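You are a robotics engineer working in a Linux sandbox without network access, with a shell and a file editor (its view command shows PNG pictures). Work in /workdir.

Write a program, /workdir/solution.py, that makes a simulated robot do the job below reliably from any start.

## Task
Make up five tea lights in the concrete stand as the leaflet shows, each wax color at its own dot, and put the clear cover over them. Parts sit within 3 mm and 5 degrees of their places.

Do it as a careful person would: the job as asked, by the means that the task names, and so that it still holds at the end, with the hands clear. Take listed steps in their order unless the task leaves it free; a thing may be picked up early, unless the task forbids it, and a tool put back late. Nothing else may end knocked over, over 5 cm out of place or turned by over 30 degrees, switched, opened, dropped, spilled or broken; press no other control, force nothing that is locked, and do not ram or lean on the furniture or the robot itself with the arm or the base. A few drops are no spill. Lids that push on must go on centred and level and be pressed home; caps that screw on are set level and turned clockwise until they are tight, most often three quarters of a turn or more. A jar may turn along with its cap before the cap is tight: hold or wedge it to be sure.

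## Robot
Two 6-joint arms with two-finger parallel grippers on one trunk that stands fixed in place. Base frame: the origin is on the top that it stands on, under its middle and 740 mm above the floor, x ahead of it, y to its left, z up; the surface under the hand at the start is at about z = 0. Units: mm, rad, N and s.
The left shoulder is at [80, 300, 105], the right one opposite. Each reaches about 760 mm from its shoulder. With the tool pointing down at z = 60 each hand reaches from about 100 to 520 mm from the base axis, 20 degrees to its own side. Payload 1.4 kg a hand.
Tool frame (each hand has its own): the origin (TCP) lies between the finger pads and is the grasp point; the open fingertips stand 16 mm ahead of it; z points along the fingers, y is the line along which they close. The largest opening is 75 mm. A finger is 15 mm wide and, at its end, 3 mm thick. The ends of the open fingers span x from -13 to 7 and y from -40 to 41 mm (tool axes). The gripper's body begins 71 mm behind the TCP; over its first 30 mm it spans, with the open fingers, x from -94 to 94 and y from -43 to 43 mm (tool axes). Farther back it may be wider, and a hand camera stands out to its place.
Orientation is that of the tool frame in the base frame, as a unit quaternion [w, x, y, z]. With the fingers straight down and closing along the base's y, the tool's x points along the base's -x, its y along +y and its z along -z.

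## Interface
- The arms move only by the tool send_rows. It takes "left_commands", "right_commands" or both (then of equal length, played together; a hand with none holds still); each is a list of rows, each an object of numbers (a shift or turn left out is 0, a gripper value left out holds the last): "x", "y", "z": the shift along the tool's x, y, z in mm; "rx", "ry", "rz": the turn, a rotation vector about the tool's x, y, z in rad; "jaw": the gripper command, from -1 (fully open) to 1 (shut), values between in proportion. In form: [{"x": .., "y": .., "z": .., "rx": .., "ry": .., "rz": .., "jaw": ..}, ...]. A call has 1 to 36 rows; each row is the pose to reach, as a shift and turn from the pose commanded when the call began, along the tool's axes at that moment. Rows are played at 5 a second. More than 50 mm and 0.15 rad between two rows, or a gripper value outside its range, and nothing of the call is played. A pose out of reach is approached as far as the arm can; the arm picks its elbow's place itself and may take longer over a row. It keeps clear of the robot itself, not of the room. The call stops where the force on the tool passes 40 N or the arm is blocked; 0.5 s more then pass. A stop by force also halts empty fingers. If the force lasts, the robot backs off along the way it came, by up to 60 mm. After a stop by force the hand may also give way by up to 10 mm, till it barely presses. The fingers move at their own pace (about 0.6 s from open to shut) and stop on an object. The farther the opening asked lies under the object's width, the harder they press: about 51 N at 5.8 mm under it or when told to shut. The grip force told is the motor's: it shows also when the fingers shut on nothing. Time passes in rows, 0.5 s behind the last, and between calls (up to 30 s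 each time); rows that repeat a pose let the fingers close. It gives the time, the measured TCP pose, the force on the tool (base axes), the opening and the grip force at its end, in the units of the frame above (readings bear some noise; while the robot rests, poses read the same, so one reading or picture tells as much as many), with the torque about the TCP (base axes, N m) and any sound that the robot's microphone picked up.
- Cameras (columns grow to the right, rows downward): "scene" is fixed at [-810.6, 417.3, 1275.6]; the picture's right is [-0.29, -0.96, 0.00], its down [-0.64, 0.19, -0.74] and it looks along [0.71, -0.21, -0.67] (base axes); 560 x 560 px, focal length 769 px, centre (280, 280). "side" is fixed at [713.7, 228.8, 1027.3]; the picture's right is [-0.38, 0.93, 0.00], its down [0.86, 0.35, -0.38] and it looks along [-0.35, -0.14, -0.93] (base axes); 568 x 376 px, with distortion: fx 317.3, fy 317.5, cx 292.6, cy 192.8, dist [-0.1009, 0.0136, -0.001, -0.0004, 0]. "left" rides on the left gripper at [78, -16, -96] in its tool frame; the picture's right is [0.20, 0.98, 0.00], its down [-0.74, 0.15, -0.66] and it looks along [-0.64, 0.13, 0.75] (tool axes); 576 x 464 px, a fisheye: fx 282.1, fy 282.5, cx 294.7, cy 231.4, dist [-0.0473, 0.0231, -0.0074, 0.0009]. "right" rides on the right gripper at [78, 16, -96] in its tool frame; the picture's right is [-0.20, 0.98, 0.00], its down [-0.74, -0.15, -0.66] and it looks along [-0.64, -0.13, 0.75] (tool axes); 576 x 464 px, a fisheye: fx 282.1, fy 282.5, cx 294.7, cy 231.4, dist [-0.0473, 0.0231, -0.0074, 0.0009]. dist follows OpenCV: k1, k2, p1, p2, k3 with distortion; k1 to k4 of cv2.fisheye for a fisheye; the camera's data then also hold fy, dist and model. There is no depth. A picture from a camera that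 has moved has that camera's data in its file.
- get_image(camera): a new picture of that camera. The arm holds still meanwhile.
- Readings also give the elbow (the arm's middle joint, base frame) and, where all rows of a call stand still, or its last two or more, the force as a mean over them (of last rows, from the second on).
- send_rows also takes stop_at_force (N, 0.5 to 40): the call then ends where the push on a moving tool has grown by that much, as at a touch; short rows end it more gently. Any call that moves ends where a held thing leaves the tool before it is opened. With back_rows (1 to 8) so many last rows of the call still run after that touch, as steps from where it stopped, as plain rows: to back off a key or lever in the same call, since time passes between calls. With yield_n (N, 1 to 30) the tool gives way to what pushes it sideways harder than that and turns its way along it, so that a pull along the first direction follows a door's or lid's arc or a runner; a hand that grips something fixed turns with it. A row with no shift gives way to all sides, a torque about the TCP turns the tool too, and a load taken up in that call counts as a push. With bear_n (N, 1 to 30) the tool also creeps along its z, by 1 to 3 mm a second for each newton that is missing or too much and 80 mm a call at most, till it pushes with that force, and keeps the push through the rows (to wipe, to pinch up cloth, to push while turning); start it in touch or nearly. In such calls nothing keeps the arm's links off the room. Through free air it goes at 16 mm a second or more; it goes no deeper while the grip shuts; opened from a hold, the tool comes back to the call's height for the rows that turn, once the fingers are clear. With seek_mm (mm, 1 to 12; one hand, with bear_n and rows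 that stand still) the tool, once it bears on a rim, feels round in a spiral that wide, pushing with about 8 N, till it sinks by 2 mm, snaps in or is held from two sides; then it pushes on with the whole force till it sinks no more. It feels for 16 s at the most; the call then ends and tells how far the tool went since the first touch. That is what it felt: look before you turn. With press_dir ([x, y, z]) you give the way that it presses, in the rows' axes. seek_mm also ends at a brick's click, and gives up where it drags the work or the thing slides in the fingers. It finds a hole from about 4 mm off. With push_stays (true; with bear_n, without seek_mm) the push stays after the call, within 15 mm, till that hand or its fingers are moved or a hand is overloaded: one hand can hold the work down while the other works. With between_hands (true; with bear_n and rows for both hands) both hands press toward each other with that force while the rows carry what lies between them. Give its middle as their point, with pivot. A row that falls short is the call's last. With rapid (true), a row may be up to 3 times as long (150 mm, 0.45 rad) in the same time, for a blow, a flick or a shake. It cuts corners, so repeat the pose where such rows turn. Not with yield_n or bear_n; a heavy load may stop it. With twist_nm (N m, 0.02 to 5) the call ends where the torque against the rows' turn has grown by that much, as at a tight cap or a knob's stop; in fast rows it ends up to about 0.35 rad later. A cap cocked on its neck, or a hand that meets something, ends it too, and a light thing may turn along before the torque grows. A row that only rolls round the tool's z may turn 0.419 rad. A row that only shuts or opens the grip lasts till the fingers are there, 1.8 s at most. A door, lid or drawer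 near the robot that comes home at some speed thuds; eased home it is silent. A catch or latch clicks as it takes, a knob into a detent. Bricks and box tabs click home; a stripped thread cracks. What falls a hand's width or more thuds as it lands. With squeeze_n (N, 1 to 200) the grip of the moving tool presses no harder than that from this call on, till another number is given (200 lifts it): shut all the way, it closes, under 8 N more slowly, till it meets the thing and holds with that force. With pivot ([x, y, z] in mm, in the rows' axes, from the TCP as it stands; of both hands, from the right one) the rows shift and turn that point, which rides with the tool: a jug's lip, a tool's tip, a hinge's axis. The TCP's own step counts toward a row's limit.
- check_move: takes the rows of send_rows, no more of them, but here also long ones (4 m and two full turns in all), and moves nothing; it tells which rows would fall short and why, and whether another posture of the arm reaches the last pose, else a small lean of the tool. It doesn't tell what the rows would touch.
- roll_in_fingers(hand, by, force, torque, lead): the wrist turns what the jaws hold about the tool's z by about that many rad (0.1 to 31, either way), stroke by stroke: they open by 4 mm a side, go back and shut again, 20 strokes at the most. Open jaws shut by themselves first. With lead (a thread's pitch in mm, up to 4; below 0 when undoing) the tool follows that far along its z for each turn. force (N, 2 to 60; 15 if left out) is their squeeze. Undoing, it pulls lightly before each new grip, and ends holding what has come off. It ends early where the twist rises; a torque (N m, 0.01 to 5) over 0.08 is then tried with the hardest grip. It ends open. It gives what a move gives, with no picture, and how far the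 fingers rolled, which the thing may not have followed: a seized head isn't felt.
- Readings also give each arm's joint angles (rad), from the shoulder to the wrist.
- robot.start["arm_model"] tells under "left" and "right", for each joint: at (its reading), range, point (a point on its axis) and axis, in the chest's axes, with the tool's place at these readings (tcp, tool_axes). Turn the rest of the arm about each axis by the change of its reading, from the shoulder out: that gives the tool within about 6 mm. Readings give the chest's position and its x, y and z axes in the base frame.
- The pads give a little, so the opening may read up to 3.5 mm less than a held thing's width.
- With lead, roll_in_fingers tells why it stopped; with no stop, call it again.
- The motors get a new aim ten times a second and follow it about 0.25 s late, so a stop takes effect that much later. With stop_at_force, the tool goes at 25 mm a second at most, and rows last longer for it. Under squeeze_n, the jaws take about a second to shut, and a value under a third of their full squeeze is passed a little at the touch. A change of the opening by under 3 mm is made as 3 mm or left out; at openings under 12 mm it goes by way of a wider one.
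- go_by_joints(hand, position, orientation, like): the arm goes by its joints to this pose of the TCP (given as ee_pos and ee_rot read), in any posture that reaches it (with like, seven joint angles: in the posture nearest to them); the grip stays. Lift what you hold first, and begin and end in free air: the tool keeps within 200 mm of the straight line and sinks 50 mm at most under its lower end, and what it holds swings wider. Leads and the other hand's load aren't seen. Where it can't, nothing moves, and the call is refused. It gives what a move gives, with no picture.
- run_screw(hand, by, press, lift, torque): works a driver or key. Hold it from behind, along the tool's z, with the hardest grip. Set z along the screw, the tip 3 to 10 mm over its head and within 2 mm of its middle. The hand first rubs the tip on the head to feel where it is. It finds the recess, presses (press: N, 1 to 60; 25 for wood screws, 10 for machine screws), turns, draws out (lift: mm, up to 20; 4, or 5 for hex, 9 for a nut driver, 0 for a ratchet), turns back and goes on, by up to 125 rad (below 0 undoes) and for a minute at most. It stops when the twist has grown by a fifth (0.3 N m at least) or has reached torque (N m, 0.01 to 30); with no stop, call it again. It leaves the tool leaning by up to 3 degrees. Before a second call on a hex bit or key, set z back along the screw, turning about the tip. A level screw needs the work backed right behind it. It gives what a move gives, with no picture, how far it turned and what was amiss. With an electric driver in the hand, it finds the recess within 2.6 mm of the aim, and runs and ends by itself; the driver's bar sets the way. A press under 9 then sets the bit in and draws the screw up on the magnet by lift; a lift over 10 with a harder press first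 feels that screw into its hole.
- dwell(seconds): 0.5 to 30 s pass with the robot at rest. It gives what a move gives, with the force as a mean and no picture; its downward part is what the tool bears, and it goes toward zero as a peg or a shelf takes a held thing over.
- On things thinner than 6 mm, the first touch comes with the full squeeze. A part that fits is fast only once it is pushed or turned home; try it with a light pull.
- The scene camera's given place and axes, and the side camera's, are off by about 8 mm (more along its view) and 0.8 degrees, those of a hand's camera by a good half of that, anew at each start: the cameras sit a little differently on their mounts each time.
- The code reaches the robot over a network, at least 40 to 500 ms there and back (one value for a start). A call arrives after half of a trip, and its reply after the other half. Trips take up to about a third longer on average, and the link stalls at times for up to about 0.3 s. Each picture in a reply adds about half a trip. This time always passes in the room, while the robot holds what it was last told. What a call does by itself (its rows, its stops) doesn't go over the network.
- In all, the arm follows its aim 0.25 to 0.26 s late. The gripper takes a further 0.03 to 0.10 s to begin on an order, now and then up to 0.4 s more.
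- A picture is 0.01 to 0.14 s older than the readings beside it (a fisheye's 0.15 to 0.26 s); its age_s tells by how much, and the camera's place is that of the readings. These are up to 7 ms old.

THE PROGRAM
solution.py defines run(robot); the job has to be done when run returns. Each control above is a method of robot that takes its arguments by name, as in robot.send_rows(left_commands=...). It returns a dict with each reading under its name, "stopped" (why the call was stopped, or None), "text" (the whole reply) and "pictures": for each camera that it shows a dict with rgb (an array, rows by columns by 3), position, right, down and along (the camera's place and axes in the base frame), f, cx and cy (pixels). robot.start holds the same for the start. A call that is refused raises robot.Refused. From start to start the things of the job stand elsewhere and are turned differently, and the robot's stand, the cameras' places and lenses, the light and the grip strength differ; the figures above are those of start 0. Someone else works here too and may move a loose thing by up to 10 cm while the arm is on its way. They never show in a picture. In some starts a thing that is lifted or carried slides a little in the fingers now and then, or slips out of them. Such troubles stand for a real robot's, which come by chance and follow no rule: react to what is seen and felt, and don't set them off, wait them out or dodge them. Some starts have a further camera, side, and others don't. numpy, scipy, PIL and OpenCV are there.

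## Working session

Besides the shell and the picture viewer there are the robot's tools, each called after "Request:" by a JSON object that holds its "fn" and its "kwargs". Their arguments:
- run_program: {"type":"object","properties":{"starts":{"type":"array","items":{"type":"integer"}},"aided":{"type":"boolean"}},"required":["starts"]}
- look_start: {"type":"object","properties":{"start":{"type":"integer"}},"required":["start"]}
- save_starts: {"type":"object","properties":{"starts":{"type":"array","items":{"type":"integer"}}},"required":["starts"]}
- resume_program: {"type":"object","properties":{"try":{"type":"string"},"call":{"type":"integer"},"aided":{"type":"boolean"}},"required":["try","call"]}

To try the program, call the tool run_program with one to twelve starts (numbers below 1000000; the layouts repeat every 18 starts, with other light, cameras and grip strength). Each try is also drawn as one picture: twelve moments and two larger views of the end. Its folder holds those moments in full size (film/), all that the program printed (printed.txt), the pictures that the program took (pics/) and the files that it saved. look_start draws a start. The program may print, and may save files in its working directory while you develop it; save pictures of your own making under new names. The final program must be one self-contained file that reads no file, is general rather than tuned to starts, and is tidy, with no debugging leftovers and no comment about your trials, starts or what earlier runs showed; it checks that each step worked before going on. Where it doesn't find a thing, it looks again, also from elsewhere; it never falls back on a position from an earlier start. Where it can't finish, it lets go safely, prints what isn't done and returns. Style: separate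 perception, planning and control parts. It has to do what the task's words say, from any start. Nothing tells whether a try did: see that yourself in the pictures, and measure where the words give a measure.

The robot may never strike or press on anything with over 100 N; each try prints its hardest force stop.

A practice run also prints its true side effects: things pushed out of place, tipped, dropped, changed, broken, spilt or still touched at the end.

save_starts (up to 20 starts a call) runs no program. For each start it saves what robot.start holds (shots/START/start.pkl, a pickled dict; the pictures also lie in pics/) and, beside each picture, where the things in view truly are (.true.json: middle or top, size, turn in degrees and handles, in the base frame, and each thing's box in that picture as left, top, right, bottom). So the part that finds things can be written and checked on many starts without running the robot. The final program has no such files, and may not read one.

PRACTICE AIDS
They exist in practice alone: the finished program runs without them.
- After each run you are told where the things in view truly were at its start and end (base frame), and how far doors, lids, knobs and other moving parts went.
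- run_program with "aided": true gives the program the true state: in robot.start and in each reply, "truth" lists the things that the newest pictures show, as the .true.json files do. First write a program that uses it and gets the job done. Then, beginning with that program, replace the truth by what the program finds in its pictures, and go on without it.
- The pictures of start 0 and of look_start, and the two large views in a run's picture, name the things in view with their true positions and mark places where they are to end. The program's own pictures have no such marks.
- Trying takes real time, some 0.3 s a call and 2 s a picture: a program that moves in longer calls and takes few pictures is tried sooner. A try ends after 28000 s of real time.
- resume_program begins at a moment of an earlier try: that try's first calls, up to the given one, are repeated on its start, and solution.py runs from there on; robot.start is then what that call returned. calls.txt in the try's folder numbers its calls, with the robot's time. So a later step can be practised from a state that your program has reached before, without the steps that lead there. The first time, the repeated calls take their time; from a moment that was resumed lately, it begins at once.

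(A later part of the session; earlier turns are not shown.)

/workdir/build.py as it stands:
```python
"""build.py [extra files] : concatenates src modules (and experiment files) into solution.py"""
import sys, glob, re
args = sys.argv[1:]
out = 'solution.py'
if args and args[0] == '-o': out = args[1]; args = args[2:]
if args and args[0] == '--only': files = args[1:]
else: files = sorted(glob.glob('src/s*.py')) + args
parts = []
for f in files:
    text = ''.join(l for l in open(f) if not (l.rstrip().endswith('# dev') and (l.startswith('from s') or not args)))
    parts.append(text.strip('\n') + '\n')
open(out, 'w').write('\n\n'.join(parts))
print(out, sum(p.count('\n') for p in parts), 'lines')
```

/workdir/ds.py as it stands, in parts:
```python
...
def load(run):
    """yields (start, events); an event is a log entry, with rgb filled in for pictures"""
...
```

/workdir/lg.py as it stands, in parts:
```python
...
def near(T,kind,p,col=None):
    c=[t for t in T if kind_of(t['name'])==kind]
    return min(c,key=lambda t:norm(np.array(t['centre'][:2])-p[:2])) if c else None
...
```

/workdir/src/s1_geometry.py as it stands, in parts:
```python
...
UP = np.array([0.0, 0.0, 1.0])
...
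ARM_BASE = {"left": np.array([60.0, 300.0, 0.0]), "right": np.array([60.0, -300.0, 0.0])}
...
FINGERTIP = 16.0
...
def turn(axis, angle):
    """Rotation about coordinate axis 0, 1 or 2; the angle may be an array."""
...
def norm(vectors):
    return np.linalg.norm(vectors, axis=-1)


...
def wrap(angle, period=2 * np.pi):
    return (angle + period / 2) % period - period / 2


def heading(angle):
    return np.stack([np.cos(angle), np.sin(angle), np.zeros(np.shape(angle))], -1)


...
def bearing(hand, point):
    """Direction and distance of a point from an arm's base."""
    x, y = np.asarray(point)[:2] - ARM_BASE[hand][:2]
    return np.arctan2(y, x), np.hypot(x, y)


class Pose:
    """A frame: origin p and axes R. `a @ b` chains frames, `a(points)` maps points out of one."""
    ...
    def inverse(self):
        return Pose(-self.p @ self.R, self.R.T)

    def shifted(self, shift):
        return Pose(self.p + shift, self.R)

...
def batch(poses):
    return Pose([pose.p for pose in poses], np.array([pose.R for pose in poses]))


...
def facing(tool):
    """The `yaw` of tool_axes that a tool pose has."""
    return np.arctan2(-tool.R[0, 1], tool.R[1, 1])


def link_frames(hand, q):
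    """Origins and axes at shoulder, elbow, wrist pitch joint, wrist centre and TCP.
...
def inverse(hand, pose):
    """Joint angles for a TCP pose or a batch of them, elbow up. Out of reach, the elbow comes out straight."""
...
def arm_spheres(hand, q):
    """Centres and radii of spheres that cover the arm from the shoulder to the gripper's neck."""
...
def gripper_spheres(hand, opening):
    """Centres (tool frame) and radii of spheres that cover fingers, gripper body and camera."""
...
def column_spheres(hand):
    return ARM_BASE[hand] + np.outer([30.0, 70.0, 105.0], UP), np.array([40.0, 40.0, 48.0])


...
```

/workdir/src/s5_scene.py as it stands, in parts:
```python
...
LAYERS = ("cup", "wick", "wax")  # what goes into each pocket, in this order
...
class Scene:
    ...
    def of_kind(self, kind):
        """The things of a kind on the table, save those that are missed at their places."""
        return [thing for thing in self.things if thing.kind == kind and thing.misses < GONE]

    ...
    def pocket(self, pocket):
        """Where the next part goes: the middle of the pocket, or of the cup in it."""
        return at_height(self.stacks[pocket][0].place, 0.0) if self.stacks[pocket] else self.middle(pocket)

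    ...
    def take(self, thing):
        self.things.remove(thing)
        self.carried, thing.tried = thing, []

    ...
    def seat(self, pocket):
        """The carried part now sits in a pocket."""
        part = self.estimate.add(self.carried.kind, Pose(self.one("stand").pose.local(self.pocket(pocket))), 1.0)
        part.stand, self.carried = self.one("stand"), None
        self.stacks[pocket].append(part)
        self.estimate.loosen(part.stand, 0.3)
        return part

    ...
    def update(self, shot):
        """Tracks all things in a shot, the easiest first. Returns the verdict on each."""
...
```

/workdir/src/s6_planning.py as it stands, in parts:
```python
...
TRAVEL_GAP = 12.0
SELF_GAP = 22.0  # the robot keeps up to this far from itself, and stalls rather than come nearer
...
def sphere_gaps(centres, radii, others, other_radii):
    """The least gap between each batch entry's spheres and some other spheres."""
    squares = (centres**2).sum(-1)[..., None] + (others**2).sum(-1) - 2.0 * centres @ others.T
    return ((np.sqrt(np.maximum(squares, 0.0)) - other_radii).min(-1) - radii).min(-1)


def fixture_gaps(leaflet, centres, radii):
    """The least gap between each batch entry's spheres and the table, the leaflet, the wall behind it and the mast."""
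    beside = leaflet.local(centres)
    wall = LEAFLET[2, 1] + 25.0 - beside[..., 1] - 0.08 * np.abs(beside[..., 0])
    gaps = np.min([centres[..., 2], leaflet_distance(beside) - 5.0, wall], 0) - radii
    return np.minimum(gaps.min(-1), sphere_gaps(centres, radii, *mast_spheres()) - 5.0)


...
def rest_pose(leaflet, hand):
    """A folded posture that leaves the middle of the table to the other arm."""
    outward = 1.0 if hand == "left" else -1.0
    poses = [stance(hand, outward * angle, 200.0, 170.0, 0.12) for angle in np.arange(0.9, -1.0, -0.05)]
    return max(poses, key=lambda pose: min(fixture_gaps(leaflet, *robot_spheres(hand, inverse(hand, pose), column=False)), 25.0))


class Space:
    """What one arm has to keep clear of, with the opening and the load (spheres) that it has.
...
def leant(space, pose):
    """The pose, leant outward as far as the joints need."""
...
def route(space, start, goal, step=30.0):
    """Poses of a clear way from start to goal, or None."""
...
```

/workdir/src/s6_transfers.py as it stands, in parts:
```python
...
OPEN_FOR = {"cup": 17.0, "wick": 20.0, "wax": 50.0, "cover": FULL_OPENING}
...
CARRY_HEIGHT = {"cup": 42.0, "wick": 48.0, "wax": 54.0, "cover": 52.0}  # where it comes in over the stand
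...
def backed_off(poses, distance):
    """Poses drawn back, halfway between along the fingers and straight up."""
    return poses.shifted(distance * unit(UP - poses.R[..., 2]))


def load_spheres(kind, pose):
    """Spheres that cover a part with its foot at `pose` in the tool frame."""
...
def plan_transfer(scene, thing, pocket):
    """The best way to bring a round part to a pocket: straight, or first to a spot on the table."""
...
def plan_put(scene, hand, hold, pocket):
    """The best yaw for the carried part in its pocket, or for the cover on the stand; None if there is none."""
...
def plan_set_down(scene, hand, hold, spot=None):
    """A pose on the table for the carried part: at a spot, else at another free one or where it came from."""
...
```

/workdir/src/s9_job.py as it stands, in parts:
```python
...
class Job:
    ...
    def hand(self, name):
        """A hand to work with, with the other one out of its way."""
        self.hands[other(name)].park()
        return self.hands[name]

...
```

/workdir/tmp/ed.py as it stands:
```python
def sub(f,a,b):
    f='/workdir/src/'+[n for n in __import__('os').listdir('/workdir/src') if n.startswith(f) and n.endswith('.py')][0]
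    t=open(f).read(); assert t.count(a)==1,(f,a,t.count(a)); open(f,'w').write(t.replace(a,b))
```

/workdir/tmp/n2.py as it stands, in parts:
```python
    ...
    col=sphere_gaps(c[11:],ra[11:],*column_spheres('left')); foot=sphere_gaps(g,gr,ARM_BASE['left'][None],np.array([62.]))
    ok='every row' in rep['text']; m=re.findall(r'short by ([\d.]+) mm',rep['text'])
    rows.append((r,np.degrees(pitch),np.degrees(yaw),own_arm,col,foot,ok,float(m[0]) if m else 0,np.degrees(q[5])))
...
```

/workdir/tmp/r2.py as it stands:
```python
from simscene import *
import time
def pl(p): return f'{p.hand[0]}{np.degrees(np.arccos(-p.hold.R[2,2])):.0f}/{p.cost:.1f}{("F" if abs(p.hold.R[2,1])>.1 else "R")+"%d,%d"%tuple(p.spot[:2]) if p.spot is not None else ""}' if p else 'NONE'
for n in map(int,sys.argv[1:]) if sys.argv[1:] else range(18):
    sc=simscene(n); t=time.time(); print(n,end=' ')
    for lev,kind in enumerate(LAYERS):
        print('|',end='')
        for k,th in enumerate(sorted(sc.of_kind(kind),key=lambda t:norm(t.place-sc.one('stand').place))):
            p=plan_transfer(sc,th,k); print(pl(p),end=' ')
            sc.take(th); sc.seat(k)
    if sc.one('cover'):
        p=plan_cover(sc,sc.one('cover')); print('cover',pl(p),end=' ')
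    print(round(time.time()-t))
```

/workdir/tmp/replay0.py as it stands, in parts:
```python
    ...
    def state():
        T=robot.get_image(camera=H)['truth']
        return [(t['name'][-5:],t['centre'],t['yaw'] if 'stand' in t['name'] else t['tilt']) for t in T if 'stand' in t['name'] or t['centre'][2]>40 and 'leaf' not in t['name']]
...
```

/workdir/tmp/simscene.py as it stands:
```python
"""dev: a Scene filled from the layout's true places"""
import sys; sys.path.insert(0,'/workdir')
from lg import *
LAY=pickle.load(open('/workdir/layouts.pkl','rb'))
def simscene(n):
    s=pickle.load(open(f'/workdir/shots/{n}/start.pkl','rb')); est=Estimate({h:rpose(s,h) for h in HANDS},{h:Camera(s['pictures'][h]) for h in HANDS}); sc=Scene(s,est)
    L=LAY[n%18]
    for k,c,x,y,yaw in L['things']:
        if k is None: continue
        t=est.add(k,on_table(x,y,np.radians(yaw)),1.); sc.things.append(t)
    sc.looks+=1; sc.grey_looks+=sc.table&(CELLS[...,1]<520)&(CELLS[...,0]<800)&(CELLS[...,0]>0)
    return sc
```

```bash
cd /workdir && python3 build.py exp/dev.py && cd tmp && cat > n3.py <<'E'
from simscene import *
import re
from scipy.optimize import minimize
out=pickle.load(open('/workdir/runs/030_start0/near.pkl','rb'))
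print(Counter(re.sub(r'[\d.-]+','#',o[5]['text'])[:75] for o in out).most_common(6))
gc,gr=gripper_spheres('left',50.)
G={'tips':np.r_[0:10,17:27],'fing':np.r_[10:17,27:34],'body':np.r_[34:41],'cam':np.r_[41:44]}
X=[];Y=[];S=[];M=[]
for r,pitch,yaw,p,R,rep in out:
    t=rep['text']; ok='every row' in t
    if not ok and ('row 1' in t or "robot's body" not in t): continue
    T=Pose(p,R); q=inverse('left',T); arm,ar=arm_spheres('left',q); g=T(gc)
    mine={k:(g[i],gr[i]) for k,i in G.items()}; mine.update(fore=(arm[9:11],ar[9:11]),wr1=(arm[11:12],ar[11:12]),wr2=(arm[12:13],ar[12:13]),neck=(arm[13:],ar[13:]))
    cc,cr=column_spheres('left')
    obs={'foot':(ARM_BASE['left'][None],np.array([62.])),'col':(cc[:2],cr[:2]),'sh':(cc[2:],cr[2:]),'up':(arm[:5],ar[:5])}
    names=[(a,b) for a in mine for b in obs]
    X.append([sphere_gaps(*mine[a],*obs[b]) for a,b in names]); Y.append(ok); m=re.findall(r'short by ([\d.]+) mm',t); S.append(float(m[0]) if m else 0); M.append((r,p[2],np.degrees(pitch),np.degrees(yaw)))
X,Y,S,M=map(np.array,(X,Y,S,M)); print(len(X),Y.sum())
lo=X[Y].min(0); l3=np.sort(X[Y],0)[3]
for n,a,b,c in zip(names,lo,l3,X.min(0)):
    if c<30: print(n,round(a),round(b),'min any',round(c))
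acc=(X>=lo).all(1); print('accepted',acc.sum(),'bad',(acc&~Y).sum(),np.sort(S[acc&~Y])[::-1][:20])
pickle.dump((names,X,Y,S,M),open('n3.pkl','wb'))
np.set_printoptions(suppress=True,linewidth=150)
k=np.flatnonzero(Y&(M[:,0]<92)&(M[:,1]<50)); print(M[k][np.argsort(M[k,0])].round(0))
E
python3 n3.py
```

```text
solution.py 2472 lines
[("left hand would fall short: row # (row #: the arm would meet the robot's bo", 687), ('every row is in reach', 604), ("left hand would fall short: row #, # (row #: the arm would meet the robot's", 6), ('left hand would fall short: row # (row #: joint # at its end (# is at the s', 3)]
1291 604
('tips', 'foot') -14 -5 min any -18
('tips', 'col') 3 9 min any -6
('tips', 'sh') 13 17 min any -9
('tips', 'up') 33 41 min any 23
('fing', 'foot') 12 18 min any -6
('fing', 'col') 15 19 min any -8
('fing', 'sh') 6 12 min any -10
('fing', 'up') 11 16 min any 2
('body', 'foot') 22 42 min any 10
('body', 'col') 28 31 min any 4
('body', 'sh') 16 17 min any -10
('body', 'up') 19 26 min any 10
('cam', 'foot') 20 33 min any 7
('cam', 'col') 12 20 min any -8
('cam', 'sh') 1 2 min any -10
('cam', 'up') -11 -6 min any -22
('wr2', 'sh') 34 50 min any 29
('neck', 'col') 50 62 min any 28
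('neck', 'sh') 28 41 min any 12
('neck', 'up') 50 51 min any 28
accepted 794 bad 190 [51. 27. 26. 23. 22. 21. 20. 20. 19. 18. 18. 18. 17. 17. 17. 17. 17. 17. 16. 16.]
[[ 65.  34. -34.  34.]
 [ 72.  35. -36.  30.]
 [ 74.  37. -22.  32.]
 [ 75.  35. -25.  27.]
 [ 76.  27. -39.  62.]
 [ 77.  35. -37.  31.]
 [ 77.  40. -31.  54.]
 [ 78.  44. -38.  64.]
 [ 79.  38. -27.  52.]
 [ 81.  24. -42.  33.]
 [ 81.  37. -38.  10.]
 [ 81.  39. -23.  31.]
 [ 82.  27. -26.  37.]
 [ 82.  39.  -4.  27.]
 [ 84.  32. -40.  60.]
 [ 84.  34. -25.  40.]
 [ 86.  43. -40. -25.]
 [ 86.  44.  -2.  31.]
 [ 87.  29. -33.  26.]
 [ 87.  30. -35.  20.]
 [ 88.  24. -40.  -0.]
 [ 89.  26. -33.  71.]
 [ 89.  35. -41. -26.]
 [ 89.  43. -41. -43.]
 [ 90.  38. -17.  52.]
 [ 91.  39.  -5.  34.]
 [ 91.  29. -32.  15.]
 [ 91.  33. -17.  18.]
 [ 91.  29. -39.  35.]
 [ 92.  39. -41.  -6.]]
```

```bash
cd /workdir/tmp && cat > n4.py <<'E'
from simscene import *
import re
from scipy.optimize import minimize
out=pickle.load(open('/workdir/runs/030_start0/near.pkl','rb'))
gc,gr=gripper_spheres('left',50.)
D=[]
for r,pitch,yaw,p,R,rep in out:
    t=rep['text']; ok='every row' in t
    if not ok and ('row 1' in t or "robot's body" not in t): continue
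    T=Pose(p,R); q=inverse('left',T); arm,ar=arm_spheres('left',q); Z=turn(2,q[0])
    m=re.findall(r'short by ([\d.]+) mm',t)
    D.append(((np.vstack([T(gc),arm[11:]])-ARM_BASE['left'])@Z,(arm[:5]-ARM_BASE['left'])@Z,ok,float(m[0]) if m else 0,(r,p[2],np.degrees(pitch),np.degrees(yaw))))
C,U,Y,S,M=(np.array(x) for x in zip(*D)); RR=np.r_[gr,ar[11:]]
cam=np.zeros(len(RR)); cam[41:44]=1; tips=np.zeros(len(RR)); tips[np.r_[0:10,17:27]]=1
upd=norm(C[:,:,None]-U[:,None]).min(2)
def model(v,soft=0):
    rr=RR+v[0]*cam+v[1]*tips
    sp=[((0,0,v[2]),v[3]),((0,0,v[4]),v[5]),((v[6],v[7],v[8]),v[9]),((v[6],-v[7],v[8]),v[9])]
    g=[(norm(C-np.array(c))-r-rr).min(1) for c,r in sp]+[(upd-v[10]-rr).min(1)]
    g=np.array(g); return -soft*np.log(np.exp(-(g-g.min(0))/soft).sum(0))+g.min(0) if soft else g.min(0)
def loss(v):
    g=model(v,.5); return np.logaddexp(0,-np.where(Y,g,-g)/2.).mean()
for name,v0,free in (('full',[-10,0,10,60,60,55,15,15,105,60,50],range(11)),('axis',[-10,0,10,60,60,55,20,0,105,65,50],[0,1,2,3,4,5,6,8,9,10]),('noffs',[0,0,10,60,60,55,15,15,105,60,50],range(2,11))):
    v0=np.array(v0,float); free=list(free)
    def f(x): v=v0.copy(); v[free]=x; return loss(v)
    r=minimize(f,v0[free],method='L-BFGS-B',options=dict(eps=.05,maxiter=80)); v=v0.copy(); v[free]=r.x; g=model(v)
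    print(name,round(r.fun,3),v.round(0),'err',((g>0)!=Y).sum(),[(m,int((g>m).sum()),int(((g>m)&~Y).sum()),round(M[g>m,0].min())) for m in (0,2,4,6)])
g=np.minimum(np.minimum((upd-38-RR)[:,:44].min(1),np.min([(norm(C-np.array([0,0,z]))-r-RR).min(1) for z,r in ((30,40),(70,40),(105,48))],0)-8),(norm(C)-62-RR)[:,:44].min(1)-8)
print('now',[(m,int((g>m).sum()),int(((g>m)&~Y).sum()),round(M[g>m,0].min())) for m in (4.5,10,15,21)])
E
python3 n4.py
```

```text
full 0.179 [ -4. -30.   4.  38.   9.  77.  21.  -0. 104.  45.  39.] err 97 [(0, 607, 50, 68), (2, 550, 24, 72), (4, 494, 13, 77), (6, 434, 8, 77)]
axis 0.179 [ -4. -30.   6.  46.   9.  77.  21.   0. 104.  46.  40.] err 97 [(0, 607, 50, 68), (2, 550, 24, 72), (4, 493, 13, 77), (6, 435, 8, 77)]
noffs 0.195 [  0.   0.   2.  31.  76.  60.  31.  -0. 103.  36.  36.] err 94 [(0, 606, 48, 72), (2, 550, 26, 72), (4, 498, 18, 77), (6, 450, 11, 77)]
now [(4.5, 562, 70, 78), (10, 383, 16, 88), (15, 249, 2, 88), (21, 89, 0, 96)]
```

```bash
cd /workdir/tmp && cat >> n4.py <<'E'
v0=np.array([0,0,0,0,76,60,20,0,105,46,38],float)
for free in ([4,5,9,10],[4,5,9]):
    def f(x): v=v0.copy(); v[free]=x; return loss(v)
    r=minimize(f,v0[free],method='L-BFGS-B',options=dict(eps=.05,maxiter=80)); v=v0.copy(); v[free]=r.x; g=model(v)
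    print(round(r.fun,3),v.round(0),'err',((g>0)!=Y).sum(),[(m,int((g>m).sum()),int(((g>m)&~Y).sum()),round(M[g>m,0].min())) for m in (0,2,4,6)],np.sort(S[(g>3)&~Y])[::-1])
E
python3 n4.py | tail -3; grep -n "arm_spheres\|column_spheres\|arm\[" ../src/*.py; sed -n 60,150p ../src/s1_geometry.py
```

```text
now [(4.5, 562, 70, 78), (10, 383, 16, 88), (15, 249, 2, 88), (21, 89, 0, 96)]
0.205 [  0.   0.   0.   0.  73.  61.  20.   0. 105.  45.  35.] err 104 [(0, 616, 58, 72), (2, 548, 32, 72), (4, 491, 15, 77), (6, 443, 8, 77)] [14. 13. 12. 11. 11.  9.  8.  8.  8.  7.  6.  6.  5.  5.  4.  4.  4.  4.  3.  3.  3.]
0.216 [  0.   0.   0.   0.  73.  61.  20.   0. 105.  45.  38.] err 113 [(0, 591, 50, 72), (2, 528, 26, 77), (4, 474, 12, 81), (6, 429, 9, 81)] [14. 12. 11. 11.  9.  8.  8.  8.  7.  6.  5.  5.  4.  4.  4.  4.  4.  4.  3.  3.  3.]
../src/s1_geometry.py:214:def arm_spheres(hand, q):
../src/s1_geometry.py:238:def column_spheres(hand):
../src/s1_geometry.py:245:    parts = [arm_spheres(hand, q), (forward(hand, q)(centres), radii)] + [column_spheres(hand)] * column
../src/s5_scene.py:69:                view.hide_spheres(*column_spheres(hand))
../src/s6_planning.py:74:        arm, arm_radii = arm_spheres(self.hand, q)
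../src/s6_planning.py:82:        own_arm = (norm(gripper[:, :, None] - arm[:, None, :8]) - arm_radii[:8] - self.radii[:, None]).min((1, 2))
../src/s6_planning.py:83:        own_base = np.minimum(sphere_gaps(centres[:, 11:], radii[11:], *column_spheres(self.hand)),
    rot[..., i, i] = rot[..., j, j] = np.cos(angle)
    rot[..., j, i] = np.sin(angle)
    rot[..., i, j] = -rot[..., j, i]
    return rot


def from_rotvec(vector):
    return cv2.Rodrigues(np.asarray(vector, float))[0]


def to_rotvec(rot):
    return Rotation.from_matrix(rot).as_rotvec()


def norm(vectors):
    return np.linalg.norm(vectors, axis=-1)


def unit(vectors):
    return vectors / (norm(vectors)[..., None] + 1e-12)


def wrap(angle, period=2 * np.pi):
    return (angle + period / 2) % period - period / 2


def heading(angle):
    return np.stack([np.cos(angle), np.sin(angle), np.zeros(np.shape(angle))], -1)


def at_height(point, z):
    return np.array([point[0], point[1], z], float)


def bearing(hand, point):
    """Direction and distance of a point from an arm's base."""
    x, y = np.asarray(point)[:2] - ARM_BASE[hand][:2]
    return np.arctan2(y, x), np.hypot(x, y)


class Pose:
    """A frame: origin p and axes R. `a @ b` chains frames, `a(points)` maps points out of one."""

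    def __init__(self, p=(0.0, 0.0, 0.0), R=None):
        self.p = np.array(p, float)
        self.R = np.eye(3) if R is None else R

    def __call__(self, points):
        return np.asarray(points, float) @ self.R.T + self.p

    def __matmul__(self, other):
        return Pose(self(other.p), self.R @ other.R)

    def local(self, points):
        return (np.asarray(points, float) - self.p) @ self.R

    def inverse(self):
        return Pose(-self.p @ self.R, self.R.T)

    def shifted(self, shift):
        return Pose(self.p + shift, self.R)

    def nudged(self, step):
        """Shifted by step[:3] and turned about its origin by step[3:]."""
        return Pose(self.p + step[:3], from_rotvec(step[3:]) @ self.R)

    def __getitem__(self, index):
        return Pose(self.p[index], self.R[index])

    def step_to(self, other):
        return np.r_[other.p - self.p, to_rotvec(other.R @ self.R.T)]

    @property
    def yaw(self):
        return np.arctan2(self.R[1, 0], self.R[0, 0])


def batch(poses):
    return Pose([pose.p for pose in poses], np.array([pose.R for pose in poses]))


def on_table(x, y, yaw=0.0):
    return Pose((x, y, 0.0), turn(2, yaw))


def tool_axes(yaw, pitch=0.0):
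    """Fingers down, closing level and across `yaw`, their tips leaning by `pitch` toward `yaw`."""
    return turn(2, yaw) @ turn(1, np.pi - pitch)


def facing(tool):
```

```bash
cd /workdir/tmp && cat > e1.py <<'E'
from ed import sub
sub('s6_pl','''        own_arm = (norm(gripper[:, :, None] - arm[:, None, :8]) - arm_radii[:8] - self.radii[:, None]).min((1, 2))
        own_base = np.minimum(sphere_gaps(centres[:, 11:], radii[11:], *column_spheres(self.hand)),
                              sphere_gaps(gripper, self.radii, ARM_BASE[self.hand][None], np.array([62.0])))
        itself = np.minimum(own_arm, own_base - 8.0)
        return np.min([(np.min(gaps, 0) - self.radii).min(1), fixture_gaps(self.scene.leaflet, centres, radii),
                       np.maximum(itself - SELF_GAP, itself / 3.0), sphere_gaps(centres, radii, *self.other_arm) - SELF_GAP], 0)
''','''        return np.min([(np.min(gaps, 0) - self.radii).min(1), fixture_gaps(self.scene.leaflet, centres, radii),
                       self._own_gaps(q, arm, arm_radii), sphere_gaps(centres, radii, *self.other_arm) - SELF_GAP], 0)

    def _own_gaps(self, q, arm, arm_radii):
        """The room that is left before the robot stalls the hand to keep it off its own arm and column."""
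        (shoulder, *_, tcp), (*_, axes) = link_frames(self.hand, q)
        gripper = self.centres @ axes.transpose(0, 2, 1) + tcp[:, None]
        column = np.broadcast_to(ARM_BASE[self.hand] + np.outer([0.0, 73.0], UP), (len(q), 2, 3))
        centres, radii = np.concatenate([column, shoulder[:, None], arm[:, :8]], 1), np.r_[52.0, 61.0, 45.0, arm_radii[:8] - 3.0]
        gaps = (norm(gripper[:, :, None] - centres[:, None]) - radii - self.radii[:, None]).min((1, 2))
        return np.maximum(gaps - TRAVEL_GAP, gaps / 2.0)
''')
sub('s6_tr','PITCHES = np.radians(np.arange(-15.0, 50.0, 3.0))','PITCHES = np.radians(np.r_[-30.0, -25.0, -20.0, np.arange(-15.0, 50.0, 3.0)])')
E
python3 e1.py && cat > n5.py <<'E'
from simscene import *
def pl(p): return f'{p.hand[0]} p{np.degrees(np.arcsin((p.hold.R[:,2]@heading(facing(p.hold))))):.0f} y{np.degrees(wrap(facing(p.hold)-bearing(p.hand,th.place)[0])):.0f} c{p.cost:.1f}{"R%d,%d"%tuple(p.spot[:2]) if p.spot is not None else ""}' if p else 'NONE'
for kind in LAYERS:
  for r in (110,100,90,80,75):
    sc=simscene(13)
    for kd in LAYERS[:LAYERS.index(kind)]:
        for k,th in enumerate(list(sc.of_kind(kd))): sc.take(th); sc.seat(k)
    th=min(sc.of_kind('wax'),key=lambda t:norm(t.place-[160,288,0])); sc.things.remove(th); th=sc.of_kind(kind)[0]
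    sc.estimate.mean[th.state[:2]]=60+r,290
    p=plan_transfer(sc,th,1); out=[kind,r,pl(p)]
    if p:
        h=p.hand; hold=p.hold.shifted(th.place); sp=Space(sc,h,OPEN_FOR[kind],ahead=True); tips=p.hold([0,0,FINGERTIP])[2]
        w=route(sp,rest_pose(sc.leaflet,h),leant(sp,backed_off(hold,50-tips))); out+=['in',w and len(w)]
        sc.take(th); sp=Space(sc,h,35. if kind=='wax' else 3.,load_spheres(kind,p.hold.inverse()),ahead=True)
        out+=['lift',sp.gaps(batch([hold.shifted(z*UP) for z in (15,30,53)])).round(0),'back',sp.gaps(batch([backed_off(hold,z) for z in (15,30,53)])).round(0)]
        goal=Pose(sc.pocket(1)+CARRY_HEIGHT[kind]*UP,turn(2,plan_put(sc,h,p.hold,1)))@p.hold if p.spot is None else plan_set_down(sc,h,p.hold,p.spot).shifted(50*UP)@p.hold
        w=route(sp,leant(sp,hold.shifted(53*UP)),leant(sp,goal)); out+=['out',w and len(w)]
    print(*out)
E
python3 n5.py
```

```text
cup 110 l p-3 y-55 c0.1 in 16 lift [14. 21. 18.] back [14. 22. 19.] out 11
cup 100 l p-3 y-54 c0.1 in 16 lift [10. 12. 10.] back [10. 12. 10.] out 11
cup 90 l p-3 y-54 c0.9 in 16 lift [5. 7. 5.] back [5. 8. 6.] out 11
cup 80 l p-15 y-53 c2.4 in 16 lift [ 6.  3. -0.] back [6. 4. 2.] out 11
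cup 75 l p-15 y-52 c3.1 in 16 lift [ 4.  0. -3.] back [ 4.  2. -0.] out 11
wick 110 l p-3 y41 c0.1 in 14 lift [14. 21. 25.] back [14. 21. 26.] out 9
wick 100 l p-3 y42 c0.1 in 15 lift [ 9. 12. 15.] back [ 9. 12. 16.] out 9
wick 90 l p-3 y30 c0.9 in 13 lift [6. 8. 9.] back [ 6.  8. 10.] out 9
wick 80 l p-6 y31 c1.8 in 13 lift [4. 4. 5.] back [4. 5. 6.] out 9
wick 75 l p-9 y32 c2.5 in 13 lift [3. 3. 3.] back [3. 4. 5.] out 10
wax 110 l p-3 y41 c0.2 in 14 lift [12. 12. 15.] back [12. 12. 16.] out 9
wax 100 l p-3 y42 c0.6 in 15 lift [7. 7. 9.] back [7. 7. 9.] out 9
wax 90 l p-6 y42 c1.9 in 15 lift [3. 4. 4.] back [4. 4. 6.] out 9
wax 80 l p-9 y31 c2.8 in 12 lift [3. 4. 1.] back [3. 4. 3.] out 9
wax 75 l p-9 y32 c2.8 in 13 lift [ 2.  2. -1.] back [2. 3. 0.] out 10
```

```bash
cd /workdir/tmp && (python3 r2.py 0 1 2 3 4 5 6 7 8 > o1.txt & python3 r2.py 9 10 11 12 13 14 15 16 17 > o2.txt; wait; cat o1.txt o2.txt | sed -E 's/[lr]-?[0-9]+\/0\.[0-9] //g'); (python3 r5.py 0 1 2 3 4 5 6 7 8 > o1.txt & python3 r5.py 9 10 11 12 13 14 15 16 17 > o2.txt; wait; grep -c . o1.txt o2.txt; grep NONE o1.txt o2.txt)
```

```text
0 |l15/3.3 l6/1.2 l36/3.4R125,-25 r42/6.2R125,-25 r58/9.2F225,-25 |l27/4.3 r36/3.4R400,-225 |r24/3.8 l21/3.3 l3/1.1 cover 20
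1 |r12/1.9 r36/3.3R425,-200 l33/3.3R125,-25 r46/7.8F350,50 |l27/4.3 l39/3.3R175,25 |23
2 |l39/4.1R450,350 l33/3.3R450,375 |l24/4.2 |cover 12
3 |||r21/3.6 r3/2.0 cover 9
4 |l36/3.4R375,425 l40/7.4F375,425 l39/3.5R425,450 |l27/4.2 |l3/2.2 cover 15
5 |l30/4.8 ||cover 10
6 |l27/4.5 l9/1.6 l33/3.3R175,75 r30/6.4F400,-125 r48/8.1F425,-200 |r15/2.4 |r15/3.2 19
7 |l40/7.3F425,450 |l9/1.5 |r6/1.5 10
8 |r27/4.4 l25/4.2 l36/3.9R425,200 l40/7.3F450,275 ||l3/1.1 cover 18
9 |l6/1.4 l39/3.4R450,375 |l12/2.1 |r27/4.5 cover 10
10 |l36/3.4R375,425 l27/4.7 |l36/3.2R375,450 |cover 12
11 |l9/1.3 r36/3.3R150,75 r58/9.2F150,75 l48/8.2F125,50 |r6/1.6 l45/7.7R250,50 r45/7.1R150,75 |r6/2.3 l30/4.8 cover 21
12 ||l27/4.2 |l9/2.5 8
13 |||r24/3.8 r3/1.9 cover 8
14 |l6/1.1 l25/4.6 l36/3.6R375,425 |l30/4.6 l42/3.7R400,375 |l6/1.4 r3/1.1 cover 13
15 |l33/3.4R375,350 l30/6.4F425,450 ||cover 12
16 |l15/2.4 |l6/1.4 |r3/1.3 10
17 |l39/4.1R375,425 l36/3.4R375,425 l30/6.4F375,425 |l0/2.0 |l9/1.4 cover 15
o1.txt:9
o2.txt:9
```

```bash
cd /workdir && python3 build.py exp/dev.py && python3 -c "import solution" && mkdir -p bak/c14 && cp src/*.py bak/c14/
```

```text
solution.py 2477 lines
```

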